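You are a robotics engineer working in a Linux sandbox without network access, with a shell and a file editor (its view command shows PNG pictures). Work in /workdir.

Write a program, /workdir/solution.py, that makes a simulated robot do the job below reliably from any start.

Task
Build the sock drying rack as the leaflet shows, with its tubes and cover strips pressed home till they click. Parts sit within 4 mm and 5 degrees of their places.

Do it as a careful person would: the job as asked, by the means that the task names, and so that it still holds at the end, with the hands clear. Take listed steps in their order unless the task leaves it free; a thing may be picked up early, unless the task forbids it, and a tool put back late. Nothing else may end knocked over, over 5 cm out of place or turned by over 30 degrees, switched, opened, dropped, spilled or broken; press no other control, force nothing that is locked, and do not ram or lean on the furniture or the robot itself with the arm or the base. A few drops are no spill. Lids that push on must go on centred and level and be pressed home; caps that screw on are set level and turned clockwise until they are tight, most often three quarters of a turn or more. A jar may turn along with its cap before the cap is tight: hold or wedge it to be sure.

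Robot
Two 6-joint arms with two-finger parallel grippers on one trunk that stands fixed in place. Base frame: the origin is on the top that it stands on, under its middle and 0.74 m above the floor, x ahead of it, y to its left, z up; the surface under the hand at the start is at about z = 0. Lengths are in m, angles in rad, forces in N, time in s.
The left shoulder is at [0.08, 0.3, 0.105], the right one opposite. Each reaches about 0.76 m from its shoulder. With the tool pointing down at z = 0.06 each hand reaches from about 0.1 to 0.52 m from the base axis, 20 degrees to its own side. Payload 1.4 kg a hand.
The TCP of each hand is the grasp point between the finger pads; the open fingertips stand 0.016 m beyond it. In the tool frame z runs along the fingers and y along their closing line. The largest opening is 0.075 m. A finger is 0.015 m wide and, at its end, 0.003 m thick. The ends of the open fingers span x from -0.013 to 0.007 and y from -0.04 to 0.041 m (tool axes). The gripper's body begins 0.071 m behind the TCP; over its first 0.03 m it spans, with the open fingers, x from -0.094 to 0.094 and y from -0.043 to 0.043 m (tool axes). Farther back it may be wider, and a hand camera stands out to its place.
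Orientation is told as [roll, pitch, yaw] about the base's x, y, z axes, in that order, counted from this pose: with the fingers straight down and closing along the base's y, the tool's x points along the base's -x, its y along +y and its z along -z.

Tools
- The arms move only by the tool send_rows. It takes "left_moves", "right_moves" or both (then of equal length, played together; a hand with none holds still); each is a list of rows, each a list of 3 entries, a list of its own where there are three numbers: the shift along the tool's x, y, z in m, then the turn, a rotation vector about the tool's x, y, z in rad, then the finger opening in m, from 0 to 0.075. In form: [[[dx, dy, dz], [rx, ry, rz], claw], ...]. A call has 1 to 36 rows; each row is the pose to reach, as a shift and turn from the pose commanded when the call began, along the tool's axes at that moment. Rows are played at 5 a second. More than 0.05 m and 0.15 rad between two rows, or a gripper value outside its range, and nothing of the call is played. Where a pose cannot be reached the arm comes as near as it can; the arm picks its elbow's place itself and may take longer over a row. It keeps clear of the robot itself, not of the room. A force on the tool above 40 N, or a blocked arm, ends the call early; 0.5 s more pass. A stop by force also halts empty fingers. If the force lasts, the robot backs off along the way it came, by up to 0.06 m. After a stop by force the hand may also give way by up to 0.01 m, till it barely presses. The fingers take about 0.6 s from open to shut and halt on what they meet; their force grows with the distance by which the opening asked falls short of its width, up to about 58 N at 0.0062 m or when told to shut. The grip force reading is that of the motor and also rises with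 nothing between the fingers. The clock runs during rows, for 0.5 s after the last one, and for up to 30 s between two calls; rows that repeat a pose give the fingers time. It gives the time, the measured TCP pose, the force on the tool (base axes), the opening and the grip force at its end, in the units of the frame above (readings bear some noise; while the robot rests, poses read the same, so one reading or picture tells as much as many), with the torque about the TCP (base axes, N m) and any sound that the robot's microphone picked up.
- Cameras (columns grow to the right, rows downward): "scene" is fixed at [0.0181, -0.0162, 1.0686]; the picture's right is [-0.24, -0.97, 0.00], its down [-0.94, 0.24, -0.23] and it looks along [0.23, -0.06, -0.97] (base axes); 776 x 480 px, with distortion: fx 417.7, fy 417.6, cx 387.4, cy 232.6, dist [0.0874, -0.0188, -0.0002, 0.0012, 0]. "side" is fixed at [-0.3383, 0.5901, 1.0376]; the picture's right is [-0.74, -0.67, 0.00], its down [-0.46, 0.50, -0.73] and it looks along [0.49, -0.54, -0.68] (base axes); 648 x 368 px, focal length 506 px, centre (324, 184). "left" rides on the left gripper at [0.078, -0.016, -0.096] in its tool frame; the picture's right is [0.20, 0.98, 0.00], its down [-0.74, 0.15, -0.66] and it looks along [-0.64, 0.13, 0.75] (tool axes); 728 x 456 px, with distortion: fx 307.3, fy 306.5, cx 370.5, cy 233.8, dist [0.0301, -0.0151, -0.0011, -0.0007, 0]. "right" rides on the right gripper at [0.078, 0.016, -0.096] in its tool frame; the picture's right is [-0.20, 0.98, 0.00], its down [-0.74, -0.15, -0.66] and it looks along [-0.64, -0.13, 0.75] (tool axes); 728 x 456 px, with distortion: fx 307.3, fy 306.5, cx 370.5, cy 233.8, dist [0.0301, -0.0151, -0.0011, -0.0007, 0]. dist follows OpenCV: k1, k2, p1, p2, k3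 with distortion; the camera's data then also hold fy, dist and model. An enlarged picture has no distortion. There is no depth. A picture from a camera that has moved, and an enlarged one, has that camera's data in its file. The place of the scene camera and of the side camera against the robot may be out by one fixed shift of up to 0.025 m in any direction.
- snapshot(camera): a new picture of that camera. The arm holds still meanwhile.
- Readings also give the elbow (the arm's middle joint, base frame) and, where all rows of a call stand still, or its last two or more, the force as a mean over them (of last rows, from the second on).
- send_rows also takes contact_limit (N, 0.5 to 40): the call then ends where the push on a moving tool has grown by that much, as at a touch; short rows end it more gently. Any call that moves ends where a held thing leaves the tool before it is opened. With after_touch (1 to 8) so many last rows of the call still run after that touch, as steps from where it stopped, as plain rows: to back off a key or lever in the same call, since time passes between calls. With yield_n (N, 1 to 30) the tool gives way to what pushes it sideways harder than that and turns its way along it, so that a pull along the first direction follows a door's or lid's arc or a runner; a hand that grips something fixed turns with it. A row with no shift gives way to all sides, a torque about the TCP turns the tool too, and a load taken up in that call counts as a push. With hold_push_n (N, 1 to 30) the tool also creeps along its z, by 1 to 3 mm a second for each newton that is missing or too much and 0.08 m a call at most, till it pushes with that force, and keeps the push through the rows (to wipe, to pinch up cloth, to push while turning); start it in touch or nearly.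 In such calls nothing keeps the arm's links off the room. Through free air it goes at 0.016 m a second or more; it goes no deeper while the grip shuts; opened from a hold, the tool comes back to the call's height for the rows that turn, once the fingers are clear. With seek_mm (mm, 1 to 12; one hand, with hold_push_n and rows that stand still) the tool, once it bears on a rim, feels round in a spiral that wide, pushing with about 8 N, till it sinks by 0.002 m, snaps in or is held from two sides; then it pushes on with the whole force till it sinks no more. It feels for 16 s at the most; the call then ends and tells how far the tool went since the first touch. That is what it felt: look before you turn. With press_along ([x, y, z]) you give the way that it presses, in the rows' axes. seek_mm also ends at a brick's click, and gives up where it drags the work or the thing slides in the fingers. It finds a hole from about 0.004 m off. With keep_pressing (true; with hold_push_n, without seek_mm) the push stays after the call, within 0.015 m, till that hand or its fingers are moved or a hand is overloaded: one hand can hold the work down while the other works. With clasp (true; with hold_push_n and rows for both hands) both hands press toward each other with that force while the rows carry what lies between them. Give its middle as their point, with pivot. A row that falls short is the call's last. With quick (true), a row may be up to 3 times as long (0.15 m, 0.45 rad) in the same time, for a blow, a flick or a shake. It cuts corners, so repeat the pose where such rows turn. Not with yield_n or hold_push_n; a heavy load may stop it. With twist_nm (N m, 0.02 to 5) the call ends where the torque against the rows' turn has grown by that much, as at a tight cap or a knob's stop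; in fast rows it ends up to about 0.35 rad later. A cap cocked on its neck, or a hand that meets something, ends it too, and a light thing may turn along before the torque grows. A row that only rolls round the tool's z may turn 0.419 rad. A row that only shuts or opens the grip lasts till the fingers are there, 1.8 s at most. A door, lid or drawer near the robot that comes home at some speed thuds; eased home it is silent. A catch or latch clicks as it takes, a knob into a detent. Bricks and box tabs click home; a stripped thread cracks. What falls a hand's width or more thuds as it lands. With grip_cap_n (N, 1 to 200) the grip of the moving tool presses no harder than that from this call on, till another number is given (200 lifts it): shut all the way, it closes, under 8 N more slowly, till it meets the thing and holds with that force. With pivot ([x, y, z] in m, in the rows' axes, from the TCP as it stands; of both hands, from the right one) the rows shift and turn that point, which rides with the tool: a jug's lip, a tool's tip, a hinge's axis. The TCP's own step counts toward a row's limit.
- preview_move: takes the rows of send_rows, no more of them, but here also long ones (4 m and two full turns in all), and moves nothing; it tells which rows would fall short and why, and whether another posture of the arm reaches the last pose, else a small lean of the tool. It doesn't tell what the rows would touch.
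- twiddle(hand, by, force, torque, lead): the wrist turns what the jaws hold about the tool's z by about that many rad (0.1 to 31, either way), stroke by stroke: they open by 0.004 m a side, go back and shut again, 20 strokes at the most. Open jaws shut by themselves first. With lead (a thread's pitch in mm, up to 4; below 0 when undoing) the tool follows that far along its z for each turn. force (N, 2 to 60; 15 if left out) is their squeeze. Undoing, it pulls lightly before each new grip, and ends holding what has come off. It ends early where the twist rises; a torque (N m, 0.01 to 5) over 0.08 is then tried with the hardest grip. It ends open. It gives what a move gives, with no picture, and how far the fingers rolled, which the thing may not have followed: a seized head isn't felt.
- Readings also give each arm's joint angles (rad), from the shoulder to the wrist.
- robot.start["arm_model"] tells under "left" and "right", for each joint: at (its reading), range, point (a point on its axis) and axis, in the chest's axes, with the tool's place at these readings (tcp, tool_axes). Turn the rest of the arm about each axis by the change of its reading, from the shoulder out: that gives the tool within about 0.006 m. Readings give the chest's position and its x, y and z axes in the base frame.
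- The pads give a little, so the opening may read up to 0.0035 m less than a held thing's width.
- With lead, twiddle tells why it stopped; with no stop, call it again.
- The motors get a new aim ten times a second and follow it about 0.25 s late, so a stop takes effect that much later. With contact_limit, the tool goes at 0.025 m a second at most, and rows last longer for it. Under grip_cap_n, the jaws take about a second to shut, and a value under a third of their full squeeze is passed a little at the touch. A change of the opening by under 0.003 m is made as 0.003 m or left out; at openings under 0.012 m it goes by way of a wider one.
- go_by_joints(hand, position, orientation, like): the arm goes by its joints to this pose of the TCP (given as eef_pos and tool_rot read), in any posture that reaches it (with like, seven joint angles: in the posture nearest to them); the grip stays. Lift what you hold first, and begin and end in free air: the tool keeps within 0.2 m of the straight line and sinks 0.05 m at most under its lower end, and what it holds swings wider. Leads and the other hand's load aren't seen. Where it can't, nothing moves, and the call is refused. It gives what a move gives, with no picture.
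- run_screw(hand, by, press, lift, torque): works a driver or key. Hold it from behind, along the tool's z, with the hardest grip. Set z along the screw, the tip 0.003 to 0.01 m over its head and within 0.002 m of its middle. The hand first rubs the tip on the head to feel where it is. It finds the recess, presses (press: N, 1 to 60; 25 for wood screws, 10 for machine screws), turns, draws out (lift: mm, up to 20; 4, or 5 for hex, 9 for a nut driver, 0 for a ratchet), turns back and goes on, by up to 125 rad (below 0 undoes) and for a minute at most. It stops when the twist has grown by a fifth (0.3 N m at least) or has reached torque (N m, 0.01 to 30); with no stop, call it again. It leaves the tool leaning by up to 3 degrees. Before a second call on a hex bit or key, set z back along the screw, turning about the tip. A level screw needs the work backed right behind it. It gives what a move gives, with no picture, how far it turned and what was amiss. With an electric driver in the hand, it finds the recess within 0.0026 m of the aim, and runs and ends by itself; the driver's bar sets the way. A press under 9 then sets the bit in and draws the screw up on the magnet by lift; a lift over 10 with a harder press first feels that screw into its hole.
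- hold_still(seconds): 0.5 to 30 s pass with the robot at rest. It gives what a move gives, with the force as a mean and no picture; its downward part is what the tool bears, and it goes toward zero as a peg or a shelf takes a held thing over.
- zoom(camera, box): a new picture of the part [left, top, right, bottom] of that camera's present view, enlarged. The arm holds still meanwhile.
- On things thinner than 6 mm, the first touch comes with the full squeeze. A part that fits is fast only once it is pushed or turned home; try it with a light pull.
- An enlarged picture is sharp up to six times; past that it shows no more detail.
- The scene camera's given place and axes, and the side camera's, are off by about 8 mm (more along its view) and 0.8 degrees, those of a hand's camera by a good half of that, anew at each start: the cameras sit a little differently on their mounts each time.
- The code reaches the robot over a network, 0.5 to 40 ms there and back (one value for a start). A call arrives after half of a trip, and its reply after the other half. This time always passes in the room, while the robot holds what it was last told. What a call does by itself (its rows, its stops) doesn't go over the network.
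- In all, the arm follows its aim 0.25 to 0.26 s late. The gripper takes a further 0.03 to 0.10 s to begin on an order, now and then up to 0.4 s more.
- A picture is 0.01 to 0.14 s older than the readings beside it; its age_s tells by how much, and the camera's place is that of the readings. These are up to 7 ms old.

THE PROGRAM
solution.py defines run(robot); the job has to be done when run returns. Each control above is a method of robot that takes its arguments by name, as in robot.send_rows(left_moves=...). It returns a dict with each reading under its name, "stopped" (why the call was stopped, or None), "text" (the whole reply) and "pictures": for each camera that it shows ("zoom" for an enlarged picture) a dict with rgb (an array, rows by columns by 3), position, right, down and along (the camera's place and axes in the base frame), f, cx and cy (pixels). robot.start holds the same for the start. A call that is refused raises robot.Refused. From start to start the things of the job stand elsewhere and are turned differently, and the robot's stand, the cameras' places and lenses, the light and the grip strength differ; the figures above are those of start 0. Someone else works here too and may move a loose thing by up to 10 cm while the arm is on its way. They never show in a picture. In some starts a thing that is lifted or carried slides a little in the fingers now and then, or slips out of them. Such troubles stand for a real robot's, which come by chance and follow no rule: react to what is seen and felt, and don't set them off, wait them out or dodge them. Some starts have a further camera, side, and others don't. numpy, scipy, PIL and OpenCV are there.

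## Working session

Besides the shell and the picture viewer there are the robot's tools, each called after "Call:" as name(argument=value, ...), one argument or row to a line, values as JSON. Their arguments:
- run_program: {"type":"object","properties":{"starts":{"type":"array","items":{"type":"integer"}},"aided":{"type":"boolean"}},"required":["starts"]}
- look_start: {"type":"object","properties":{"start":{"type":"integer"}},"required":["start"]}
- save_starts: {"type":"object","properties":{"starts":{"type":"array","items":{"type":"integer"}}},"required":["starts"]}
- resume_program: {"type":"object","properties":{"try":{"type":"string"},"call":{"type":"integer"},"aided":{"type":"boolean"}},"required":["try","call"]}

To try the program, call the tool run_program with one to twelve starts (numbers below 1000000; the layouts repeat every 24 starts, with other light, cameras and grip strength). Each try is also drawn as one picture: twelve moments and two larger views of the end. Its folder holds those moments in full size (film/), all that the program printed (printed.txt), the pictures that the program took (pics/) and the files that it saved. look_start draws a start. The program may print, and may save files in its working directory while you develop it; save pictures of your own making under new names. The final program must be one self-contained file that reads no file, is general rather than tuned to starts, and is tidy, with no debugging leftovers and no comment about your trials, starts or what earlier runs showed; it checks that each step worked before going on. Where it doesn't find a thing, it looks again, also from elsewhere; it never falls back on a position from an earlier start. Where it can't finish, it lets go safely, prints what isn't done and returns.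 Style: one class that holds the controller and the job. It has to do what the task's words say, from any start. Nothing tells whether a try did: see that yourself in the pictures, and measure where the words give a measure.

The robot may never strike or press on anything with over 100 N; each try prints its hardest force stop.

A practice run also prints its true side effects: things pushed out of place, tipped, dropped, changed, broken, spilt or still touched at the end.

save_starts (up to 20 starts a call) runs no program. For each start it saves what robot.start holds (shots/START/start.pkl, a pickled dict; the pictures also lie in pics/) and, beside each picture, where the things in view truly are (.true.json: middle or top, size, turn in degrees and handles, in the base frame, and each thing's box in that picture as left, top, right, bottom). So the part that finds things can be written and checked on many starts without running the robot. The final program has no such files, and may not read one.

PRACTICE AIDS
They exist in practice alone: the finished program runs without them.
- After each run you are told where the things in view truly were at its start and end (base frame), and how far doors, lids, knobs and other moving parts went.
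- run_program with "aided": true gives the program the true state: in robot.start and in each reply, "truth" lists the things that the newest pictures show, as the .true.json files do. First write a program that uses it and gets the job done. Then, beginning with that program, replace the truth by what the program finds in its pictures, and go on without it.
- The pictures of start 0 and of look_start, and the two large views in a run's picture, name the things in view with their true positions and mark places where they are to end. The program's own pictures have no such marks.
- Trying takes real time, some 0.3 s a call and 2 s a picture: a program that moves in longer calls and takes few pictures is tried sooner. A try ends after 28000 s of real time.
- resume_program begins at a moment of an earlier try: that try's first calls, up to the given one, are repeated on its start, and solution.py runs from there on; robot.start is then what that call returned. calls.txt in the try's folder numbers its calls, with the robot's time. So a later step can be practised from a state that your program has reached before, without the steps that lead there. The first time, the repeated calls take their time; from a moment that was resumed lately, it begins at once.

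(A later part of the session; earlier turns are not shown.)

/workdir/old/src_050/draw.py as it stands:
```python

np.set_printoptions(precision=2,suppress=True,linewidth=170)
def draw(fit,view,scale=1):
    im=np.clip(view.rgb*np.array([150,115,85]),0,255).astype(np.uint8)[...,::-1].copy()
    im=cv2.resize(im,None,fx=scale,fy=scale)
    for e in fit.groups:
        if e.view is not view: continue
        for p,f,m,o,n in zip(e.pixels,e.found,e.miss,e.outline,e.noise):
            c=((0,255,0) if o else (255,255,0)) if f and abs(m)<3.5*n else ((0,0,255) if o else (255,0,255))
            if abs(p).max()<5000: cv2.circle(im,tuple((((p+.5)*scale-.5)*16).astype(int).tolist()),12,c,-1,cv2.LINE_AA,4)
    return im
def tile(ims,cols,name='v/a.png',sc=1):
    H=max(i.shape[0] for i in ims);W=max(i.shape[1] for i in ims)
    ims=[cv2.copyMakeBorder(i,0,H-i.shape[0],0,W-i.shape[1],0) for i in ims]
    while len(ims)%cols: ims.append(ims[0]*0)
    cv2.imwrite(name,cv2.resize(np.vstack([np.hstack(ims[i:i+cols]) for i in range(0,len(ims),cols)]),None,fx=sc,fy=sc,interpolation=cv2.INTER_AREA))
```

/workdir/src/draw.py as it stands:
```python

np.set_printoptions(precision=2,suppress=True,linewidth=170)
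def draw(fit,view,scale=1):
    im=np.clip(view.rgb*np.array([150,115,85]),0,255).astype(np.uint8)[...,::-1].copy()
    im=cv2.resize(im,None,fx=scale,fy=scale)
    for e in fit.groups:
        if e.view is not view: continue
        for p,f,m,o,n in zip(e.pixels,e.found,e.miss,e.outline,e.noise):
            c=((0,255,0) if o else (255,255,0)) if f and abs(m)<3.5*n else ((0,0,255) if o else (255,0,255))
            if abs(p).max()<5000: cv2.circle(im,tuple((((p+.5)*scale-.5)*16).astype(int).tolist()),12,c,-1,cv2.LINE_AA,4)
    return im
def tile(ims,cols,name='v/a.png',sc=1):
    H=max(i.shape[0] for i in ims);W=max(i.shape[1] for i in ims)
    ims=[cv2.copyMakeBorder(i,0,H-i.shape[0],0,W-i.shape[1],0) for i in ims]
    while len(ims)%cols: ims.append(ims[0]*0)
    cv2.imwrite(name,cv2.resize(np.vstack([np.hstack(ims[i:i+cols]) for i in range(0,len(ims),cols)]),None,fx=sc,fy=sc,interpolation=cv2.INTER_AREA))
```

```bash
cd /workdir && cat src/plan.py
```

```text
# ---------------------------------------------------------------- planning

def chain(*beads):
    """Spheres (x, y, z, radius); between two given ones comes the count of steps from one to the next."""
    steps = [np.linspace(a, b, count + 1)[1:] for a, count, b in zip(beads[::2], beads[1::2], beads[2::2])]
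    return np.vstack([beads[0], *steps])


def bar_grasps(height, offsets):
    """Tool poses across a lying bar, and how awkward each is."""
    offset, tilt = (grid.ravel() for grid in np.meshgrid(offsets, np.radians(np.arange(-30, 46, 7.5))))
    poses = shifted(np.outer(offset, EX) + height * UP) @ turned(1, -tilt) @ TOOL_DOWN
    return poses, ((offset - 0.01) / 0.06) ** 2 + (tilt / 0.7) ** 2


def side_grasps(middle, height, offsets):
    """The same across a bar that lies on its side, facing either end."""
    poses, awkward = bar_grasps(height, offsets)
    return shifted(middle * UP) @ turned(0, np.pi / 2) @ either_way(2, poses), np.tile(awkward, 2)


def tube_grasps(heights, tilts, short=0.0):
    """Tool poses on a standing tube, with the TCP so much short of its axis, and how awkward each is."""
    height, tilt = (grid.ravel() for grid in np.meshgrid(heights, np.radians(tilts)))
    poses = shifted(np.outer(height, UP) - np.outer(short * np.sign(tilt), EX)) @ turned(1, -tilt) @ TOOL_DOWN
    return poses, ((height - 0.085) / 0.06) ** 2 + ((np.abs(tilt) - 0.6) / 0.5) ** 2


def with_makeshifts(usual, makeshifts):
    """Adds grasps that are meant for a part which has fallen."""
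    return np.concatenate([usual[0], makeshifts[0]]), np.r_[usual[1], makeshifts[1] + 25]


def fingertip_poses():
    """Tool poses that put the lowest corner of the shut fingertips on a spot."""
    tilt, roll = (np.radians(grid.ravel()) for grid in np.meshgrid(np.arange(5, 56, 5), np.arange(-135, 181, 45)))
    corners = np.outer(0.0015 + 0.004 * np.cos(roll), EX) + 0.0145 * UP
    return turned(1, -tilt) @ TOOL_DOWN @ turned(2, roll) @ shifted(-corners), (tilt / 0.6) ** 2 + (roll / 3) ** 2


def either_way(axis, turns):
    """The given turns of a part, each also with its ends swapped about that axis."""
    return np.concatenate([turns, turned(axis, np.pi) @ turns])


def handling(widths, opening, depth, grasps, alike, beads, ends, leeway=(0,)):
    """How a kind of part is handled: `widths` are the gaps of a grip along its y and its z, `depth` is how far it
    goes into its seat, `alike` are the turns that leave it looking the same, and `leeway` the steps by which
    the hand may be askew where reach is short."""
    return SimpleNamespace(widths=widths, opening=opening, depth=depth, grasps=grasps[0], awkward=grasps[1],
                           alike=alike, beads=np.vstack(beads), ends=np.array(ends, float), leeway=np.array(leeway))


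SPINS = np.radians(np.arange(0, 360, 12))
LEEWAY = range(-4, 5)
ALONG_BAR = np.linspace(-0.08, 0.08, 9)
TUBE_GRASPS = with_makeshifts(tube_grasps((0.085, 0.1, 0.12, 0.14), np.arange(15, 70, 9)),
                              tube_grasps((0.09, 0.115, 0.14), (-90, -75, -60, -47, 60, 70, 80, 90), 0.0085))
RAIL_GRASPS = with_makeshifts(bar_grasps(0.033, ALONG_BAR), side_grasps(0.028, 0.007, (-0.034, 0, 0.034)))
ROD_GRASPS = with_makeshifts(bar_grasps(0.006, (-0.085, -0.06, -0.03, 0, 0.03, 0.06, 0.085)),
                             bar_grasps(0.0095, (-0.085, -0.04, 0, 0.04, 0.085)))
STRIP_GRASPS = with_makeshifts(bar_grasps(0.0175, ALONG_BAR), side_grasps(STRIP_TOP / 2, 0.0175, ALONG_BAR[::2]))
HANDLING = {
    "tube": handling((0.016, 0.016), 0.046, 0.028, TUBE_GRASPS, either_way(0, turned(2, SPINS)),
                     [chain((0, 0, 0.008, TUBE_R), 9, (0, 0, 0.152, TUBE_R))], [(0, 0, 0), (0, 0, 0.06)]),
    "rail": handling((0.02, 0.022), 0.042, 0.017, RAIL_GRASPS, either_way(2, [np.eye(4)]),
                     [chain((-0.1, 0, 0.029, 0.012), 12, (0.1, 0, 0.029, 0.012)),
                      chain((-SOCKET_Y, 0, 0.012, 0.014), 1, (SOCKET_Y, 0, 0.012, 0.014))],
                     [(-SOCKET_Y, 0, 0), (SOCKET_Y, 0, 0)], LEEWAY),
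    "rod": handling((0.01, 0.01), 0.028, 0.012, ROD_GRASPS, either_way(2, turned(0, SPINS)),
                    [chain((-0.126, 0, 0, 0.006), 18, (0.126, 0, 0, 0.006))], [(-SOCKET_X, 0, 0), (SOCKET_X, 0, 0)]),
    "strip": handling((0.02, 0.01), 0.042, 0.008, STRIP_GRASPS, either_way(2, [np.eye(4)]),
                      [chain((-0.103, y, 0.005, 0.005), 12, (0.103, y, 0.005, 0.005)) for y in (-0.005, 0.005)],
                      [(-PEG_X, 0, 0), (PEG_X, 0, 0)], LEEWAY)}
HANDLING["tube"].alike[len(SPINS):, 2, 3] = TUBE_LENGTH
HANDLING["spot"] = handling((0, 0), 0, 0.006, fingertip_poses(), turned(2, SPINS), [(0, 0, 0.005, 0)], [(0, 0, 0)])
HOVER = 0.008  # gap under a part while it is lined up with its seat
LEAST_OUTREACH = 0.045
SLANTS = (0, 0.07, 0.14, 0.21, 0.28)
PRESSES = (14, 22, 28, 34)  # N, tried in turn till a part clicks

LINK_BEADS = {1: chain((0, 0, 0.19, 0.038), 2, (0, 0, 0.27, 0.045)),
              2: chain((-0.03, 0, 0.02, 0.07), 1, (-0.06, 0, 0.1, 0.04), 3, (-0.06, 0, 0.245, 0.045)),
              3: chain((-0.02, 0, 0.07, 0.06))}
PALM_BEADS = np.vstack([chain((-0.05, 0, -0.18, 0.045), 2, (-0.05, 0, -0.11, 0.042))]
                       + [chain((-0.084, y, -0.076, 0.016), 3, (-0.004, y, -0.076, 0.016)) for y in (-0.032, 0, 0.032)])
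FINGER_BEADS = chain((-0.002, 0, -0.05, 0.0105), 4, (0.004, 0, -0.014, 0.0035), 4, (0.005, 0, 0.013, 0.002), 1,
                     (-0.003, 0, 0.013, 0.002), 4, (-0.025, 0, -0.016, 0.003), 3, (-0.045, 0, -0.043, 0.008), 3,
                     (-0.088, 0, -0.059, 0.009))


def arm_beads(arm, q, gap, load=None):
    """Centres and radii of spheres that fill an arm in the postures q; `load` holds more, in the tool's frame."""
    fingers = [FINGER_BEADS + np.outer(gap / 2 + FINGER_BEADS[:, 3], (0, side, 0, 0)) for side in (-1, 1)]
    eye = arm.camera.local[:3, 3]
    camera = chain((0, eye[1], -0.116, 0.013), 2, (0.05, eye[1], -0.116, 0.013), 1, (*(eye + (0.009, 0, -0.011)), 0.03))
    sets = [*LINK_BEADS.items(), (6, np.vstack([PALM_BEADS, camera, *fingers]))] + ([] if load is None else [(6, load)])
    frames = true_frames(arm.hand, arm.errors, q)
    centres = [beads[..., :3] @ frames[:, link, :3, :3].transpose(0, 2, 1) + frames[:, link, None, :3, 3]
               for link, beads in sets]
    radii = [beads.reshape(-1, *beads.shape[-2:])[0, :, 3] for _, beads in sets]
    return np.float32(np.concatenate(centres, 1)), np.float32(np.concatenate(radii))


def load_beads(kind, grasps):
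    """The spheres of a held part in the tool's frame."""
    beads = HANDLING[kind].beads
    placed = np.c_[beads[:, :3], np.ones(len(beads))] @ np.swapaxes(inv(grasps), -1, -2)
    placed[..., 3] = beads[:, 3]
    return placed


def obstacles_of(things, other_arm=None):
    """The rounded boxes that an arm has to keep clear of."""
    boxes = [(where(thing) @ shifted(row[:3]), row[3:]) for thing in things for row in thing.shape.bulk]
    if other_arm:
        centres, radii = arm_beads(other_arm, other_arm.q[None], 0)
        boxes += [(shifted(centre), (0, 0, 0, r + 0.035)) for centre, r in zip(centres[0], radii) if r > 0.02]
        boxes += [(where(other_arm.tool) @ shifted((-0.04, 0, -0.04)), (0.05, 0.05, 0.05, 0.02))]
    frames, sizes = np.float32(inv([T for T, _ in boxes])), np.float32([size for _, size in boxes])
    return SimpleNamespace(turns=frames[:, :3, :3].transpose(1, 2, 0).copy(), shifts=frames[:, :3, 3].T,
                           halves=sizes[:, :3].T, radii=sizes[:, 3])


def distance_to(obstacles, centres, radii):
    """The least distance from each row of spheres to the obstacles."""
    nearest = []
    for points in np.array_split(centres.reshape(-1, 3), 1 + centres.size // 6000):
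        squares = sum(np.maximum(np.abs(points @ turn + shift) - half, 0) ** 2
                      for turn, shift, half in zip(obstacles.turns, obstacles.shifts, obstacles.halves))
        nearest.append((np.sqrt(squares) - obstacles.radii).min(1))
    return (np.concatenate(nearest).reshape(centres.shape[:2]) - radii).min(1)


def rest_on(part, bearers, eye):
    """Raises and tilts a fallen part along the line of sight, just enough for it to lie on what is under it."""
    beads = load_beads(part.kind, inv(where(part)))
    close = np.linalg.norm(np.diff(beads, axis=0), axis=1) < 0.02
    beads = np.vstack([beads, *np.linspace(beads[:-1][close], beads[1:][close], 4)])
    middle = beads[:, :3].mean(0)
    sight = unit(eye - middle)
    lift, tilt = (grid.ravel() for grid in np.meshgrid(np.arange(0, 0.06, 0.002), np.arange(-14, 15) * 0.025))
    moves = np.c_[np.outer(lift, sight), np.outer(tilt, unit(np.cross(sight, beads[1, :3] - beads[0, :3])))]
    moves = shifted(middle) @ untwist(moves) @ shifted(-middle)
    centres = np.array([apply(move, beads[:, :3]) for move in moves])
    sunk = distance_to(obstacles_of(bearers), centres, beads[:, 3]) < -0.004
    best = np.argmin(sunk + lift + 0.05 * np.abs(tilt))
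    part.local = shifted(0.003 * UP * bool(lift[best] or tilt[best])) @ moves[best] @ part.local


def surroundings(things, other_arm):
    """The obstacles for an arm, and those of them that are no part of the robot."""
    obstacles = obstacles_of(things, other_arm)
    obstacles.outer = obstacles_of([thing for thing in things if thing.kind != "body"])
    return obstacles


def clearance(arm, q, gap, load, obstacles):
    """The least distance, in each posture, to the obstacles and from the hand to the upper arm.
    Near the shoulder the arm strays little, so a distance there counts threefold."""
    shoulder = true_frames(arm.hand, arm.errors, q)[:, None, 1, :3]
    root = shoulder[..., 3] + np.linspace(0.05, 0.17, 6)[:, None] * shoulder[..., 2]
    centres, radii = arm_beads(arm, q, gap, load)
    upper, hand = slice(len(LINK_BEADS[1])), slice(sum(map(len, LINK_BEADS.values())), None)
    own = np.linalg.norm(centres[:, hand, None] - centres[:, None, upper], axis=3) - radii[hand, None] - radii[upper]
    return np.min([distance_to(obstacles, centres, radii), own.min((1, 2)),
                   3 * distance_to(obstacles.outer, root, 0.035)], 0)


GUARDED = obstacles_of([make_thing("guard", np.eye(4))])


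def guard_clearance(arm, q):
    """How far postures are from those that the robot refuses as too near to its own body."""
    beads = np.array([(-0.037, 0, -0.075, 0.08), (0.085, arm.camera.local[1, 3], -0.111, 0.03),
                      (-0.002, -0.039, -0.008, 0.032), (-0.002, 0.039, -0.008, 0.032)])
    frames = shifted(ARM_FOOT[arm.hand]) @ link_frames(q)
    centres = beads[:, :3] @ frames[:, 6, :3, :3].transpose(0, 2, 1) + frames[:, 6, None, :3, 3]
    upper_arm = np.linspace(frames[:, 1, :3, 3], frames[:, 2, :3, 3], 9, axis=1)
    own = np.linalg.norm(centres[:, None] - upper_arm[:, :, None], axis=3) - beads[:, 3] - 0.03
    return np.minimum(distance_to(GUARDED, centres, beads[:, 3]), own.min((1, 2)))


def outreach(q):
    """How far the wrist stands out from the arm's upright axis; near it, the arm's yaw is ill defined."""
    wrist = link_frames(q)[..., 4, :, 3]
    return wrist[..., 0] * np.cos(q[..., 0]) + wrist[..., 1] * np.sin(q[..., 0])


def posture(arm, T):
    return motor_angles(arm.hand, arm.errors, T @ inv(arm.bias))


def easy_posture(arm, T, pivot=(0, 0, 0)):
    """Postures that bring the tool to T, swung outward about a point of it as far as the wrist's limit demands."""
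    out = T[..., :3, 3] - T[..., :3, :3] @ TCP_OFFSET - ARM_FOOT[arm.hand]
    yaw, T = np.arctan2(out[..., 1], out[..., 0]), T @ shifted(pivot)
    for _ in range(9):
        q = posture(arm, T @ inv(shifted(pivot)))
        excess = np.nan_to_num(np.maximum(q[..., 3] - Q_HIGH[3], (Q_LOW[2] - q[..., 2]) / 3) + 0.04, nan=0.15)
        if np.all(excess < 0.002):
            break
        swing = turned(2, yaw) @ turned(1, -0.8 * np.clip(excess, 0, 0.25)) @ turned(2, -yaw)
        T[..., :3, :3] = (swing @ T)[..., :3, :3]
    return q


def stations(kind, T):
    """Where the tool passes when it takes or sets down a part at T: empty, there, hovering, and clear above."""
    depth = HANDLING[kind].depth
    lean = T[..., 2:3, 1]
    between_fingers = unit(UP - lean * T[..., :3, 1] - lean ** 2 * T[..., :3, 2])
    away = T @ shifted((0, 0, -0.055)) if kind == "tube" else shifted(0.045 * between_fingers) @ T
    return away, T, shifted((depth + HOVER) * UP) @ T, shifted((depth + 0.035) * UP) @ T


def press_offset(arm, q, point, force, slant=0.0):
    """By how much the motors' aim has to lead the posture q for the tool to press down at a point.
    With a slant, that share of the force goes outward, away from the arm's foot."""
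    outward = turned(2, q[..., 0])[..., :3, 0]
    push = force * (slant * outward - UP)[..., None, :]
    return joint_torques(true_frames(arm.hand, arm.errors, q), point, push) * (1 / STIFFNESS + ERROR_MEAN[6:12])


def press_costs(arm, q):
    """For each slant: how hard it is to press from the postures q; inf where the robot would not take such an aim."""
    tips, costs = true_frames(arm.hand, arm.errors, q)[:, 6, :3, 3], []
    for slant in SLANTS:
        aim = q + press_offset(arm, q, tips, PRESSES[-2], slant)
        taken = (headroom(aim) > 0) & (outreach(aim) > 0.7 * LEAST_OUTREACH) & (guard_clearance(arm, aim) > 0.008)
        costs.append(np.where(taken, (np.abs(aim - q)[:, 3:].max(1) / 0.35) ** 2 + 15 * slant, np.inf))
    return np.array(costs)


def visit_costs(arm, kind, poses, grasps, obstacles, seating):
    """How hard it is to take or seat a part at poses, given in rows with one for each grasp; inf if impossible."""
    T = (poses @ grasps).reshape(-1, 4, 4)
    costs = np.full(len(T), np.inf)
    able = np.flatnonzero(headroom(joint_angles(inv(shifted(ARM_FOOT[arm.hand])) @ T)) > -0.1)
    away, at, hover, above = stations(kind, T[able])
    q = np.array([easy_posture(arm, away), posture(arm, at), posture(arm, hover), easy_posture(arm, above)])
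    room = headroom(q[1:3]).min(0)
    good = (room > 0.04) & (headroom(q).min(0) > 0.01) & (outreach(q).min(0) > LEAST_OUTREACH)
    able, q, room = able[good], q[:, good], room[good]
    if len(able):
        how, load = HANDLING[kind], load_beads(kind, grasps[able % len(grasps)])
        space = np.min([clearance(arm, q[0], how.opening, None, obstacles) - 0.006,
                        clearance(arm, q[1], how.opening, None, obstacles),
                        clearance(arm, q[3], how.widths[0], load, obstacles) - 0.006], 0)
        stretch = 2 * ramp(q[2, :, 2], 1.0, 0.4) + ramp(np.abs(q[1, :, 4]), 0.7, 1.3) + ramp(outreach(q[1]), 0.13, 0.04)
        guard = np.min([guard_clearance(arm, postures) for postures in q], 0)
        effort = (3 * ramp(space, 0.012, 0) ** 3 + 2 * ramp(room, 0.2, 0.04) ** 2 + 2 * stretch ** 2
                  + 16 * ramp(guard, 0.035, -0.005) ** 2 + (space < 0.0005) * (50 - 5000 * space))
        costs[able] = np.where((space > -0.0018) & (guard > -0.005), effort, np.inf)
        if seating and kind in ("tube", "spot"):
            costs[able] += np.minimum(press_costs(arm, q[1]).min(0), np.inf if kind == "spot" else 8)
    return costs.reshape(len(poses), -1)


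def best_visits(arm, kind, pose, grasps, obstacles, seating=False):
    """For each grasp: the least cost of a visit to a part at that pose, and the turn of the part that gives it.
    Where reach is short, a bar is seated leaning over, or taken askew so that the fingers swing it round."""
    how = HANDLING[kind]
    if seating:
        askew = turned(0, np.outer(0.07 * how.leeway, np.ones(len(grasps))))
    else:
        askew = shifted(grasps[:, :3, 3]) @ turned(2, 0.17 * how.leeway)[:, None] @ shifted(-grasps[:, :3, 3])
    turns = (how.alike[:, None, None] @ askew).reshape(-1, *grasps.shape)
    steps = np.tile(np.abs(how.leeway), len(how.alike))[:, None]
    costs = visit_costs(arm, kind, pose @ turns, grasps, obstacles, seating) + 2 * (steps > 0) + 0.6 * steps ** 2
    return costs.min(0), turns[costs.argmin(0), np.arange(len(grasps))]


LEVERS = np.array([0.4, 0.4, 0.35, 0.25, 0.2, 0.12])  # m that the hand moves per rad of each joint


def span(a, b):
    return np.linalg.norm((b - a) * LEVERS, axis=-1)


def find_route(start, goal, space_at, rng):
    """Postures from start to goal with free straight moves between them (two random trees), or None."""
    ends = np.array([start, goal])
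    least = space_at(ends)
    least = np.minimum(0.7 * least, least - 0.002)

    def free(a, b):
        q = np.linspace(a, b, 2 + int(span(a, b) / 0.012))
        return np.all(space_at(q) >= np.minimum((least + 0.12 * span(ends, q[:, None])).min(1), 0.035))

    trees = [[[start]], [[goal]]]
    route = [start, goal] if free(start, goal) else None
    for attempt in range(1500):
        if route:
            return shorten(route, free, rng)
        side = attempt % 2
        aim = start + rng.uniform() * (goal - start) + rng.normal((0, -0.25, -0.25, 0, 0, 0), 0.25 + attempt / 1500)
        branch = min(trees[side], key=lambda path: span(path[-1], aim))
        step = (aim - branch[-1]) * min(1, rng.uniform(0.03, 0.25) / span(branch[-1], aim))
        node = np.clip(branch[-1] + step, Q_LOW + 0.05, Q_HIGH - 0.05)
        if free(branch[-1], node):
            trees[side].append(branch + [node])
            other = min(trees[1 - side], key=lambda path: span(path[-1], node))
            if free(node, other[-1]):
                route = (branch + [node] + other[::-1])[::-1 if side else 1]
    return None


def shorten(route, free, rng):
    for _ in range(12):
        i, j = np.sort(rng.integers(len(route), size=2))
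        if j > i + 1 and free(route[i], route[j]):
            route = route[:i + 1] + route[j:]
    return route


def paced(a, b, step=0.04):
    """Postures for the rows from a to b, easing in and out, with the tool moving by at most `step` a row."""
    if headroom(b) < -0.2:
        raise RuntimeError("a pose is out of reach")
    for count in range(1, 400):
        share = (1 - np.cos(np.linspace(0, np.pi, count + 1))) / 4 + np.linspace(0, 0.5, count + 1)
        q = a + share[:, None] * (b - a)
        tool = link_frames(q)[:, 6]
        moves = np.linalg.norm(twist(inv(tool[:-1]) @ tool[1:]).reshape(-1, 2, 3), axis=2)
        if np.all(moves < (step, 3.1 * step)) and np.abs(np.diff(q, axis=0)).max() < 4 * step:
            break
    return list(q[1:])
```

```bash
cd /workdir && cat src/kin.py; sed -n 160,287p src/shapes.py
```

```text
"""Builds the sock drying rack: four tubes, two rails, six rods and two cover strips, in that order.

All poses are found by fitting edge models of the parts to the pictures. The same fits
calibrate the cameras and the arms, whose readings alone are too coarse for the push fits.
"""

import contextlib
import itertools
import re
from types import SimpleNamespace

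import cv2
import numpy as np
from scipy.optimize import least_squares, linear_sum_assignment
from scipy.spatial import ConvexHull
from scipy.spatial.transform import Rotation

# ---------------------------------------------------------------- poses

EX, EY, UP = np.eye(3)
TOOL_DOWN = np.diag([-1.0, 1.0, -1.0, 1.0])


def unit(v):
    v = np.asarray(v, float)
    return v / np.maximum(np.linalg.norm(v, axis=-1, keepdims=True), 1e-12)


def shifted(offset):
    offset = np.asarray(offset, float)
    T = np.tile(np.eye(4), offset.shape[:-1] + (1, 1))
    T[..., :3, 3] = offset
    return T


def turned(axis, angle):
    """Rotation about coordinate axis 0, 1 or 2, for one angle or an array of them."""
    i, j = (axis + 1) % 3, (axis + 2) % 3
    T = np.tile(np.eye(4), np.shape(angle) + (1, 1))
    T[..., i, i] = T[..., j, j] = np.cos(angle)
    T[..., j, i] = np.sin(angle)
    T[..., i, j] = -T[..., j, i]
    return T


def inv(T):
    return np.linalg.inv(T)


def apply(T, points):
    return np.asarray(points, float) @ T[:3, :3].T + T[:3, 3]


def twist(T):
    """Shift and rotation vector of a pose, or of an array of poses."""
    return np.concatenate([T[..., :3, 3], Rotation.from_matrix(T[..., :3, :3]).as_rotvec()], -1)


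def untwist(v):
    T = shifted(v[..., :3])
    T[..., :3, :3] = Rotation.from_rotvec(v[..., 3:]).as_matrix()
    return T


def heading_of(T):
    return np.arctan2(T[1, 0], T[0, 0])


def levelled(T):
    """The pose with the same place and heading, standing flat on the table."""
    return shifted(T[:3, 3] * (1, 1, 0)) @ turned(2, heading_of(T))


def spread(shift, turn):
    """Standard deviations of a pose, from millimetres and degrees along its own axes."""
    return np.r_[np.broadcast_to(shift, 3) * 1e-3, np.radians(np.broadcast_to(turn, 3))]


def read_pose(reply, hand):
    turn = Rotation.from_euler("xyz", reply[hand + "_tool_rot"]).as_rotvec()
    return untwist(np.r_[reply[hand + "_eef_pos"], turn]) @ TOOL_DOWN


def camera_pose(picture):
    T = shifted(picture["position"])
    T[:3, :3] = np.array([picture["right"], picture["down"], picture["along"]]).T
    return untwist(twist(T))


# ---------------------------------------------------------------- arm model

ARM_FOOT = {"left": (0.06, 0.3, 0.105), "right": (0.06, -0.3, 0.105)}
JOINT_AXES = (2, 1, 1, 1, 0, 2)  # yaw, shoulder, elbow, wrist pitch, wrist side, roll
JOINT_PLACES = ((0, 0, 0), (0.02, 0, 0), (0, 0, 0.264), (-0.06, 0, 0.245), (0, 0, 0.0741), (0, 0, 0))
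TCP_OFFSET = np.array([0.044, 0.0, 0.1661])
Q_LOW = np.array([-2.58, -1.0, 0.4, -1.532, -1.35, -2.055])
Q_HIGH = np.array([2.58, 2.05, 3.0, 1.532, 1.35, 2.055])
FRICTION = np.array([0.008, 0.018, 0.02, 0.02, 0.02, 0.015])  # rad by which a joint stops short
USUAL_SAG = np.array([0, 0.004, 0.005, 0.001, 0.001, 0])  # rad by which it settles below its aim
STIFFNESS = np.array([80.0, 80.0, 80.0, 10.0, 10.0, 10.0])  # N m per rad
MASSES = ((1, 1.47, (0, 0, 0.13)), (2, 0.98, (-0.054, 0, 0.12)), (4, 0.85, (0, 0, -0.01)), (5, 0.6, (0, 0, 0.07)))


def link_frames(q):
    """The frames of the six links and of the tool, relative to the arm's foot."""
    q = np.asarray(q, float)
    frames, T = [], np.eye(4)
    for i, (axis, place) in enumerate(zip(JOINT_AXES, JOINT_PLACES)):
        joint = turned(axis, q[..., i])
        joint[..., :3, 3] = place
        T = T @ joint
        frames.append(T)
    return np.stack(frames + [T @ shifted(TCP_OFFSET)], -3)


def joint_angles(T):
    """The posture for tool poses given relative to the arm's foot; NaN where out of reach."""
    wrist = T[..., :3, 3] - T[..., :3, :3] @ TCP_OFFSET
    yaw = np.arctan2(wrist[..., 1], wrist[..., 0])
    L = turned(2, -yaw) @ T
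    pitch = np.arctan2(L[..., 0, 2], L[..., 2, 2]) % (2 * np.pi)
    out = np.hypot(wrist[..., 0], wrist[..., 1]) - 0.02 - 0.0741 * np.sin(pitch)
    high = wrist[..., 2] - 0.0741 * np.cos(pitch)
    upper, fore = 0.264, np.hypot(0.245, 0.06)
    cosine = (out ** 2 + high ** 2 - upper ** 2 - fore ** 2) / (2 * upper * fore)
    bend = np.where(np.abs(cosine) <= 1, np.arccos(np.clip(cosine, -1, 1)), np.nan)
    shoulder = np.arctan2(out, high) - np.arctan2(fore * np.sin(bend), upper + fore * cosine)
    elbow = bend + np.arctan2(0.06, 0.245)
    return np.stack([yaw, shoulder, elbow, pitch - shoulder - elbow,
                     -np.arcsin(np.clip(L[..., 1, 2], -1, 1)), np.arctan2(L[..., 1, 0], L[..., 1, 1])], -1)


def joint_torques(frames, point, force):
    """What a force at a point asks of each joint."""
    axes = np.stack([frames[..., i, :3, axis] for i, axis in enumerate(JOINT_AXES)], -2)
    return np.sum(axes * np.cross(point[..., None, :] - frames[..., :6, :3, 3], force), -1)


def gravity_torques(q):
    frames = link_frames(q)
    return sum(joint_torques(frames, frames[..., link, :3, :] @ np.r_[centre, 1], -9.81 * mass * UP)
               * (np.arange(6) <= link) for link, mass, centre in MASSES)


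def headroom(q):
    """How far postures are from the nearest joint limit; negative beyond it."""
    return np.nan_to_num(np.minimum(q - Q_LOW, Q_HIGH - q).min(-1), nan=-1.0)


# An arm's errors: joint offsets, sag per N m of gravity, pose of its foot, pose of its tool.
ERROR_MEAN = np.r_[np.zeros(6), 0, 0.001, 0.001, 0.006, 0.006, 0, np.zeros(12)]
ERROR_SPREAD = np.r_[0.012, 0.015, 0.02, 0.03, 0.035, 0.05, 1e-4, 0.001, 0.0015, 0.005, 0.006, 1e-4,
                     spread((20, 20, 3), (0.5, 0.8, 1.2)), spread(1.2, 0.3)]


def true_frames(hand, errors, q):
    """Where the links and the tool really are for motor angles q."""
    offsets, sag, foot, tool = errors.reshape(4, 6)
    frames = shifted(ARM_FOOT[hand]) @ untwist(foot) @ link_frames(q + offsets + sag * gravity_torques(q))
    frames[..., 6, :, :] = frames[..., 6, :, :] @ untwist(tool)
    return frames


def motor_angles(hand, errors, T):
    """The motor angles that really bring the tool to T."""
    offsets, sag, foot, tool = errors.reshape(4, 6)
    q = joint_angles(inv(shifted(ARM_FOOT[hand]) @ untwist(foot)) @ T @ inv(untwist(tool))) - offsets
    return q - sag * gravity_torques(q)


def fit_arm_errors(hand, sightings):
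    """The errors that best explain where the tool was seen in various postures."""
    q, seen, covariance = (np.array(column) for column in zip(*sightings))
    whiten = inv(np.linalg.cholesky(covariance + np.diag(spread(0.5, 0.12) ** 2)))

    def misfit(x):
        model = true_frames(hand, ERROR_MEAN + x * ERROR_SPREAD, q)[:, 6]
        off = np.einsum("nij,nj->ni", whiten, twist(inv(seen) @ model))
        return np.r_[(off / (1 + np.sum(off ** 2, 1, keepdims=True) / 20) ** 0.3).ravel(), x]

    return ERROR_MEAN + least_squares(misfit, np.zeros(24), ftol=1e-4, max_nfev=30).x * ERROR_SPREAD
    pieces += hull(corners_of((-0.03, -0.02, 0), (0.01, 0.02, POLE_HEIGHT if eye_level > POLE_HEIGHT else 0.1)))
    for x, y, z in ARM_FOOT.values():
        pieces += bulk((x, y, 0), (x + 0.005, y, z), 0.05) + bulk((x - 0.038, y - 0.1, 0), (x + 0.038, y + 0.1, 0.02))
    return make_shape(pieces)


def guard_shape():
    """What the robot's own check keeps the hands away from."""
    pieces = bulk((-0.014, 0, 0), (-0.014, 0, 1.5), 0.006) + bulk((-0.033, 0, 0), (-0.033, 0, 0.032), 0.06)
    for _, y, _ in ARM_FOOT.values():
        pieces += bulk((0.036, y, 0.104), (0.036, y, 0.144), 0.044) + bulk((0.053, y, 0), (0.053, y, 0.075), 0.032)
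        pieces += bulk((-0.006, y - 0.082, 0), (0.07, y + 0.082, 0.046), 0.015)
    return make_shape(pieces)


def room_shape():
    """The table and the wall behind it."""
    return make_shape(bulk((-2, -2, -1), (2, 2, -0.002)) + bulk((0.76, -2, 0), (1, 2, 2)))


def finger_shape(side):
    """A finger, in the tool's frame when the hand is shut."""
    outline = np.array([(-43.3, 0.9, -31.7), (-15.5, -0.9, -0.9), (-3.4, -0.9, 12.7), (6.5, -0.8, 13),
                        (7.5, 1.6, 12.9), (7.7, 6.3, -14.1), (8, 20.9, -50)])
    waist = [(8, 0.3, -14), (-27.3, -0.1, -14), (-26, 5, -14), outline[5]]
    root = [(9, 3, -60), (8, 21, -60), (-66, 2.5, -57), (-66, 20, -57), outline[0], outline[6]]
    heel = [(x, y, z) for y in (4, 22) for x, z in ((-48, -36), (-96, -52), (-96, -60), (-48, -60))]
    scale = np.array([1, side, 1]) * 1e-3
    pieces = sum((hull(np.array(part) * scale, DARK) for part in ([*outline[1:5], *waist], waist + root, heel)), [])
    return make_shape(sum((line(a * scale, b * scale, DARK, 0.0025) for a, b in zip(outline, outline[1:])), pieces))


def link_shapes(eye):
    """What hides the view on each link of an arm, and on its tool with the camera at `eye`."""
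    extents = {0: [((-0.04, -0.04, -0.105), (0.05, 0.04, 0.04))],
               1: [((-0.035, -0.04, 0), (0.035, 0.04, 0.3))],
               2: [((-0.095, -0.05, -0.04), (0.035, 0.05, 0.08)), ((-0.09, -0.036, 0.08), (-0.03, 0.036, 0.28))],
               3: [((-0.08, -0.036, -0.03), (0.035, 0.036, 0.11))],
               6: [((-0.096, -0.048, -0.088), (0.008, 0.048, -0.06)), ((-0.092, -0.032, -0.2), (-0.012, 0.032, -0.088)),
                   ((-0.02, eye[1] - 0.008, -0.125), (0.07, eye[1] + 0.008, -0.108)),
                   (eye + (-0.01, -0.016, -0.03), eye + (0.028, 0.016, 0.008))]}
    return {link: make_shape(sum((hull(corners_of(*ends)) for ends in boxes), [])) for link, boxes in extents.items()}


SHAPES = {"base": base_shape(), "tube": tube_shape(), "rail": rail_shape(), "rod": rod_shape(),
          "strip": strip_shape(), "holder": holder_shape(), "rest": rest_shape(), "leaflet": leaflet_shape(),
          "guard": guard_shape(), "room": room_shape()}
SERIALS = itertools.count()


def make_thing(kind, local, parent=None, play=None, shape=None):
    """Something rigid, placed in its parent's frame; `play` tells how far that may be wrong."""
    return SimpleNamespace(serial=next(SERIALS), kind=kind, local=local, parent=parent, play=play,
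                           shape=shape or SHAPES.get(kind), seat=None, origin=None, astray=False, clicks=0, failures=0)


def where(thing):
    return thing.local if thing.parent is None else where(thing.parent) @ thing.local


def put(thing, world_pose, parent, play):
    thing.local = world_pose.copy() if parent is None else inv(where(parent)) @ world_pose
    thing.parent, thing.play = parent, play


def lineage(thing):
    return [thing] + (lineage(thing.parent) if thing.parent else [])


def bounds(thing, margin=0.0):
    rows = thing.shape.bulk
    reach = rows[:, 3:6] + rows[:, 6:] + margin
    return (rows[:, :3] - reach).min(0), (rows[:, :3] + reach).max(0)


def extent(things, margin=0.0):
    """World points that enclose the things."""
    return np.vstack([apply(where(thing), corners_of(*bounds(thing, margin))) for thing in things])


def covers(thing, point):
    """Whether a point lies within a thing's outline, seen along the thing's z."""
    return np.all(np.abs(apply(inv(where(thing)), point))[:2] < bounds(thing, 0.004)[1][:2])


def make_kit():
    """All the things of the job. Till they are seen, a search for them begins in front of the robot."""
    kinds = "base", "rail", "rail", "strip", "strip", "rest", "holder"
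    *others, rest, holder = (make_thing(kind, shifted(0.3 * EX)) for kind in kinds)
    return ([*others, rest, holder]
            + [make_thing("rod", shifted((0, y, 0.023)), rest) for y in NOTCHES]
            + [make_thing("tube", shifted((x, 0, 0.005)), holder) for x in HOLDER_SLOTS])


def make_seats(base):
    """The places of all parts on the base, in the leaflet's order."""
    across = turned(2, np.pi / 2)
    poses = {"tube": [shifted((x, y, TRAY_FLOOR)) for x, y in SOCKETS],
             "rail": [shifted((x, 0, RAIL_LEVEL)) @ across for x in (-SOCKET_X, SOCKET_X)],
             "rod": [shifted((0, y, RAIL_LEVEL + RAIL_NOTCH + ROD_R)) for y in NOTCHES],
             "strip": [shifted((x, 0, RAIL_LEVEL + RAIL_TOP)) @ across for x in (-SOCKET_X, SOCKET_X)]}
    return {kind: [make_thing("seat", pose, base) for pose in poses[kind]] for kind in poses}


def make_arm(hand, start):
    """What is known of an arm: its posture, its calibration and the things that ride on it."""
    eye = inv(read_pose(start, hand)) @ camera_pose(start["pictures"][hand])
    links = {i: make_thing("link", np.eye(4), shape=shape) for i, shape in link_shapes(eye[:3, 3]).items()}
    tool = links[6]
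    arm = SimpleNamespace(hand=hand, links=links, tool=tool, camera=make_thing(hand, eye, tool, spread((3, 3, 6), 0.4)),
                          fingers=[make_thing("finger", np.eye(4), tool, shape=finger_shape(side)) for side in (-1, 1)],
                          grip=make_thing("grip", np.eye(4), tool, spread((2, 0.4, 2), (0.8, 2, 0.8))),
                          errors=ERROR_MEAN, bias=np.eye(4), sightings=[], load=None, held_at=None, lifted=None,
                          failures=0, opening=0.075, sag=0, in_step=True, watching=False)
    read_arm(arm, start)
    arm.command = arm.q
    return arm


def read_arm(arm, reply):
    arm.q = joint_angles(inv(shifted(ARM_FOOT[arm.hand])) @ read_pose(reply, arm.hand))
    arm.gap, arm.readings = reply[arm.hand + "_finger_gap"], list(reply[arm.hand + "_joint angles"])
    frames = true_frames(arm.hand, arm.errors, arm.q)
    for i, link in arm.links.items():
        link.local = frames[i]
    arm.tool.local = frames[6] @ arm.bias
    for side, finger in zip((-1, 1), arm.fingers):
        finger.local = shifted(side * arm.gap / 2 * EY)
```

```bash
cd /workdir && cat lib.py sub.py; grep -c 'does not click' runs/*/printed.txt | grep -v ':0'; for d in runs/*/st; do n=$(ls $d | wc -l); echo -n "$(dirname $d | cut -d/ -f2):$n "; done | tr ' ' '\n' | tail -75 | tr '\n' ' '; echo; sed -n 1,200p mock.py | cut -c1-220
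```

```text
import os;os.environ['OPENBLAS_NUM_THREADS']='1'
import pickle,sys,time,json,os
PARTS=[f for f in ('kin','shapes','vision','plan','main') if os.path.exists(f'/workdir/src/{f}.py')]
for _f in PARTS: exec(compile(open(f'/workdir/src/{_f}.py').read(),f'/workdir/src/{_f}.py','exec'))
exec(open('/workdir/src/draw.py').read())
def load(s): return pickle.load(open(f'/workdir/shots/{s}/start.pkl','rb'))
def state(run,s,call=None):
    d=f'/workdir/runs/{run:03d}_start{s}/st';calls=sorted(int(f[:-4]) for f in os.listdir(d))
    c=max(k for k in calls if call is None or k<=call);b=RackBuilder.__new__(RackBuilder);vars(b).update(pickle.load(open(f'{d}/{c}.pkl','rb')));b.call=c;return b
SERIALS=itertools.count(5000)
def lk(run,s,call):
    d=f'/workdir/runs/{run:03d}_start{s}';b=RackBuilder.__new__(RackBuilder);vars(b).update(pickle.load(open(f'{d}/lk/{call}.pkl','rb')))
    pic=dict(zip(sorted(int(f[:-4]) for f in os.listdir(d+'/rp')),sorted((f for f in os.listdir(d+'/pics') if f.endswith('png') and not f.startswith('000')),key=lambda f:int(f.split('_')[0]))))
    class R:
        n=call;Refused=KeyError;truth=[]
        def shot(r,name):
            r.n+=1;_,k,p,t=pickle.load(open(f'{d}/rp/{r.n}.pkl','rb'));r.truth=r.truth+(t or [])
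            return dict(text='',pictures={name:dict(p,rgb=cv2.imread(f'{d}/pics/{pic[r.n]}')[...,::-1])})
        def snapshot(r,camera): return r.shot(camera)
        def zoom(r,camera,box): return r.shot('zoom')
    for t in b.kit: t.shape=SHAPES[t.kind]
    b.robot=R();return b
def looks(run,s): return sorted(int(f[:-4]) for f in os.listdir(f'/workdir/runs/{run:03d}_start{s}/lk'))
def pics(run,s):
    d=f'/workdir/runs/{run:03d}_start{s}';out={}
    for n,f in zip(sorted(int(f[:-4]) for f in os.listdir(d+'/rp')),sorted((f for f in os.listdir(d+'/pics') if f.endswith('png') and not f.startswith('000')),key=lambda f:int(f.split('_')[0]))):
        k,a,p,t=pickle.load(open(f'{d}/rp/{n}.pkl','rb'));out[n]=SimpleNamespace(call=k,camera=a['camera'],p=p,truth=t,file=f'{d}/pics/{f}')
    return out
def pic(x): return dict(x.p,rgb=cv2.imread(x.file)[...,::-1])
def around(run,s,call):
    P=pics(run,s);S=[n for n,x in P.items() if x.call=='snapshot' and x.camera=='scene'];return P[max(n for n in S if n<call)],P[min(n for n in S if n>call)]
def sub(f,*pairs):
    p=f'/workdir/src/{f}.py';s=open(p).read()
    for a,b in zip(pairs[::2],pairs[1::2]):
        assert s.count(a)==1,(s.count(a),a)
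        s=s.replace(a,b)
    open(p,'w').write(s)
runs/014_start10/printed.txt:1
runs/014_start14/printed.txt:4
runs/014_start5/printed.txt:2
runs/028_start505/printed.txt:1
runs/048_start5/printed.txt:1
runs/052_start7052/printed.txt:7
026_start409:17 026_start410:17 026_start411:20 027_start401:21 027_start403:18 027_start404:16 027_start407:18 027_start412:18 027_start413:17 027_start414:17 027_start415:18 027_start416:17 027_start417:17 027_start418:17 027_start419:21 028_start404:18 028_start419:17 028_start500:11 028_start501:21 028_start502:20 028_start503:26 028_start504:11 028_start505:29 028_start506:22 028_start507:25 028_start508:20 028_start509:14 029_start420:17 029_start421:18 029_start422:19 029_start423:17 029_start424:17 029_start425:17 029_start426:17 029_start427:17 029_start428:18 029_start429:17 029_start430:17 029_start431:20 030_start600:21 030_start601:20 030_start602:23 030_start603:19 030_start604:20 030_start605:14 030_start606:19 030_start607:24 030_start608:23 030_start609:19 030_start610:20 030_start611:13 044_start1028:5 044_start2060:12 044_start2612:5 045_start1028:5 045_start2060:5 045_start2612:5 045_start2708:5 046_start10:5 046_start1028:5 046_start2060:5 046_start5:5 047_start10:9 047_start13:10 047_start2060:14 047_start5:10 048_start10:13 048_start13:11 048_start2060:11 048_start5:12 049_start10:19 049_start13:10 049_start2060:6 049_start5:7 053_start7052:18 
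# crude offline stand-in for the robot (logic smoke test): mock.py S [fault ...]; faults: slide:N drop:N move:N (N = pick number)
import os,sys;os.environ['OPENBLAS_NUM_THREADS']='1'
from lib import *
from t3 import world
RGB=np.array([(35,110,105),(200,150,45),(200,185,175),(75,45,30),(35,30,28),(105,100,105),(125,115,110),(70,65,65)],np.float32)
TRUE={'base':('rack base',.017),'rail':('notched rail',.0235),'strip':('cover strip',.005),'rod':('drying rod',0),'tube':('upright tube',.08),'holder':('tube holder',.016)}
def cloud(t): return apply(where(t),t.shape.edges[:,:3]),np.abs(t.shape.edges[:,6])*np.hypot(*(t.shape.edges[:,3:6]@where(t)[:2,:3].T).T)
def bottom(t): p,r=cloud(t);return (p[:,2]-r).min()
class Mock:
    class Refused(Exception): pass
    def __init__(m,s,faults):
        m.W,m.base=world(s);m.start=load(s);m.seats=make_seats(m.base);m.faults=faults;m.picks=0;m.t=0;m.rng=np.random.default_rng(s);m.due=None
        m.arms={h:make_arm(h,m.start) for h in ARM_FOOT};m.cams={k:dict(p) for k,p in m.start['pictures'].items()}
        for a in m.arms.values(): a.aim=link_frames(a.q)[6];m.pose(a,a.q)
        for k in('scene','left','right'): m.start['pictures'][k]=m.picture(k)
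        m.start['truth']=m.truth()
    def truth(m): return [dict(name=TRUE[t.kind][0],centre=apply(where(t),(0,0,TRUE[t.kind][1])).round(3),tilt=round(np.degrees(np.arccos(min(1,abs(where(t)[2,2])))))) for t in m.W if t.kind in TRUE]
    def pose(m,a,q):
        a.q=q;F=true_frames(a.hand,a.errors,q)
        for i,l in a.links.items(): l.local=F[i]
        for s,f in zip((-1,1),a.fingers): f.local=shifted(s*a.gap/2*EY)
    def picture(m,k,box=None):
        p=dict(m.cams[k]);h,w=p['rgb'].shape[:2];p.pop('dist',0);p['fy']=p['f']
        if box: z=w/(box[2]-box[0]);p.update(f=p['f']*z,fy=p['f']*z,cx=(p['cx']-box[0])*z,cy=(p['cy']-box[1])*z)
        C=camera_pose(p) if k=='scene' else where(m.arms[k].camera);v,u=np.mgrid[:h,:w]
        rays=np.float32(np.stack([(u-p['cx'])/p['f'],(v-p['cy'])/p['f'],np.ones((h,w))],-1));im=np.tile(np.float32([150,115,80]),(h,w,1));Z=np.full((h,w),9.)
        for t in m.W+[x for a in m.arms.values() for x in[*a.links.values(),*a.fingers]]:
            T=inv(where(t))@C
            for so in t.shape.solids:
                if not hasattr(so,'v'):
                    from scipy.spatial import HalfspaceIntersection as H;so.v=H(so.planes,__import__('scipy.optimize').optimize.linprog([0,0,0,-1],np.c_[so.planes[:,:3],np.ones(len(so.planes))],-so.planes[:,3],bounds=(No
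                V=apply(inv(T),so.v)
                if V[:,2].max()<.01: continue
                px=np.clip(V[:,:2]/np.maximum(V[:,2:],.005)*p['f']+(p['cx'],p['cy']),-2e4,2e4);lo=np.clip(px.min(0)-1,0,(w,h)).astype(int);hi=np.clip(px.max(0)+2,0,(w,h)).astype(int)
                if (hi<=lo).any(): continue
                M=np.zeros((hi-lo)[::-1],np.uint8);hl=cv2.convexHull(np.int32(px-lo+.5));cv2.fillConvexPoly(M,hl,1);cv2.polylines(M,[hl],True,1,2);i,j=np.nonzero(M);i+=lo[1];j+=lo[0]
                N=np.float32(so.planes[:,:3]@T[:3,:3]);sl=rays[i,j]@N.T+1e-9;cut=-np.float32(so.planes@T[:,3])/sl;e=np.where(sl<0,cut,-9);f=e.argmax(1);e=e.max(1)
                ok=(e>0)&(e<np.where(sl>0,cut,9).min(1))&(e<Z[i,j]);col=RGB[GREY if t.kind=='base' and so.colour==UNSEEN else so.colour]
                Z[i[ok],j[ok]]=e[ok];im[i[ok],j[ok]]=col*(.9+.14*(N@C[:3,:3].T@unit((.3,.2,1))))[f[ok],None]
        return dict(p,rgb=np.uint8(np.clip(cv2.GaussianBlur(im,(0,0),.6),0,255)))
    def snapshot(m,camera): return dict(text='',pictures={camera:m.picture(camera)},truth=m.truth())
    def zoom(m,camera,box): return dict(text='',pictures={'zoom':m.picture(camera,box)},truth=m.truth())
    def reply(m,text=''):
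        r=dict(text=text,stopped=None,time=m.t)
        for h,a in m.arms.items():
            T=shifted(ARM_FOOT[h])@link_frames(a.q)[6]@TOOL_DOWN
            r.update({h+'_eef_pos':T[:3,3],h+'_tool_rot':Rotation.from_matrix(T[:3,:3]).as_euler('xyz'),h+'_finger_gap':a.gap,h+'_joint angles':[0]*7,h+'_ft_force':0})
        return r
    def go_by_joints(m,hand,**k): a=m.arms[hand];a.aim=link_frames(a.q)[6];return m.reply()
    def hold_still(m,seconds): return m.reply()
    def seat_of(m,t):
        c=apply(where(t),(0,0,TRUE[t.kind][1]));s=min(m.seats[t.kind],key=lambda s:np.linalg.norm(where(s)[:2,3]-c[:2]))
        return (s,c[2]-TRUE[t.kind][1]-where(s)[2,3]) if np.linalg.norm(where(s)[:2,3]-c[:2])<.016 else (None,bottom(t)+.003)
    def under(m,a):
        tip=apply(where(a.tool),(.0015,0,.0145))
        for t in m.W:
            if t.seat and t.kind in PRESS_SPOTS and a.gap<.002 and covers(t,tip) and (t.kind=='strip' or tip[2]<.17): return t,tip[2]-cloud(t)[0][:,2].max()
        return None,1
    def height(m,a): return m.seat_of(a.load)[1] if a.load else m.under(a)[1]
    def fall(m,a):
        t,a.load=a.load,None;s,z=m.seat_of(t);T=where(t);c=apply(T,(0,0,TRUE[t.kind][1]))
        if s and z<.01: put(t,where(s),None,None);t.seat=s
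        elif t.kind=='tube' and z<.015 and abs(T[2,2])>.9: put(t,shifted([*c[:2],.005]),None,None)
        elif t.kind=='rod' and .015<c[2]<.03: put(t,T,None,None)
        else:
            x=T[:3,2 if t.kind=='tube' else 0];put(t,shifted([*c[:2],TRAY_FLOOR*covers(m.base,c)])@turned(2,np.arctan2(x[1],x[0]))@LYING[t.kind][-1],None,None)
            rest_on(t,[w for w in m.W if w is not t]+[make_thing('room',np.eye(4))],c+5*UP)
    def send_rows(m,**k):
        (key,rows),=k.items();a=m.arms[key[:-6]];A=a.aim;text='';assert len(rows)<=36
        for d,r,o in rows:
            T=A@untwist(np.r_[d,r]);s=twist(inv(a.aim)@T);assert np.linalg.norm(s[:3])<.05 and np.linalg.norm(s[3:])<.15 and 0<=o<=.075
            a.aim=T;cmd=joint_angles(T);m.t+=.2
            if np.isnan(cmd).any(): continue
            q0,q1=a.q,np.clip(a.q,cmd-.7*FRICTION,cmd+.7*FRICTION);floor=min(m.height(a)-1e-4,-3e-4)
            f=0
            for g in np.linspace(0,1,21)[1:] if m.height(a)<.02 else [1]:
                m.pose(a,q0+g*(q1-q0))
                if m.height(a)<floor: break
                f=g
            m.pose(a,q0+f*(q1-q0))
            t=a.load or m.under(a)[0]
            if f<1 and t and t.kind==('tube' if a.load else t.kind) and not t.clicks and np.abs(cmd-a.q).max()>.07 and m.seat_of(t)[0]: t.clicks=1;text='heard: snap'
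            if a.load and o>a.gap: m.fall(a)
            if not a.load:
                for t in m.W:
                    if t.kind in m.seats and o<HANDLING[t.kind].widths[0]<a.gap and distance_to(obstacles_of([t]),apply(where(a.tool),[[(0,0,.008)]]),0)[0]<.006:
                        a.load=t;t.seat=None;t.clicks=0;put(t,where(t),a.tool,None);u=t.local[:3,2 if t.kind=='tube' else 0];t.local=untwist(np.r_[0,0,0,unit(np.cross(u,u*(1,0,1)))*np.arcsin(abs(u[1]))])@t.local;t.local[
                else: a.gap=o
            if a.load and m.due and m.t>m.due:
                m.due=None;t=a.load
                if f'slide:{m.picks}' in m.faults: t.local=t.local@shifted(-.017*(UP if t.kind=='tube' else EX))
                if f'drop:{m.picks}' in m.faults: m.fall(a);a.gap=0
                if f'shift:{m.picks}' in m.faults:
                    h=[x for x in m.W if x.kind=={'tube':'holder','rod':'rest'}[t.kind]][0];M=h.local@shifted((.03,-.02,0))@turned(2,.12)@inv(h.local)
                    for x in [h]+[x for x in m.W if x.kind==t.kind and x is not t and not x.seat]: x.local=M@x.local
                if f'move:{m.picks}' in m.faults: m.base.local=shifted((.03,.02,0))@m.base.local@turned(2,.1);[put(x,where(x.seat),None,None) for x in m.W if x.seat]
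        m.pose(a,a.q);m.t+=.5;return m.reply(text)
if __name__=='__main__':
    s=int(sys.argv[1]);m=Mock(s,sys.argv[2:]);code=open('solution.py').read();d=f'runs/000_start{s}';os.system(f'rm -rf {d}');os.makedirs(d);os.chdir(d)
    G={};exec(compile(code,'/workdir/solution.py','exec'),G);G['leaflet_pose']=lambda *a:m.W[-1].local;G['run'](m);print('mock',s,'seated',sum(bool(t.seat) for t in m.W),'clicks',sum(t.clicks for t in m.W))
```

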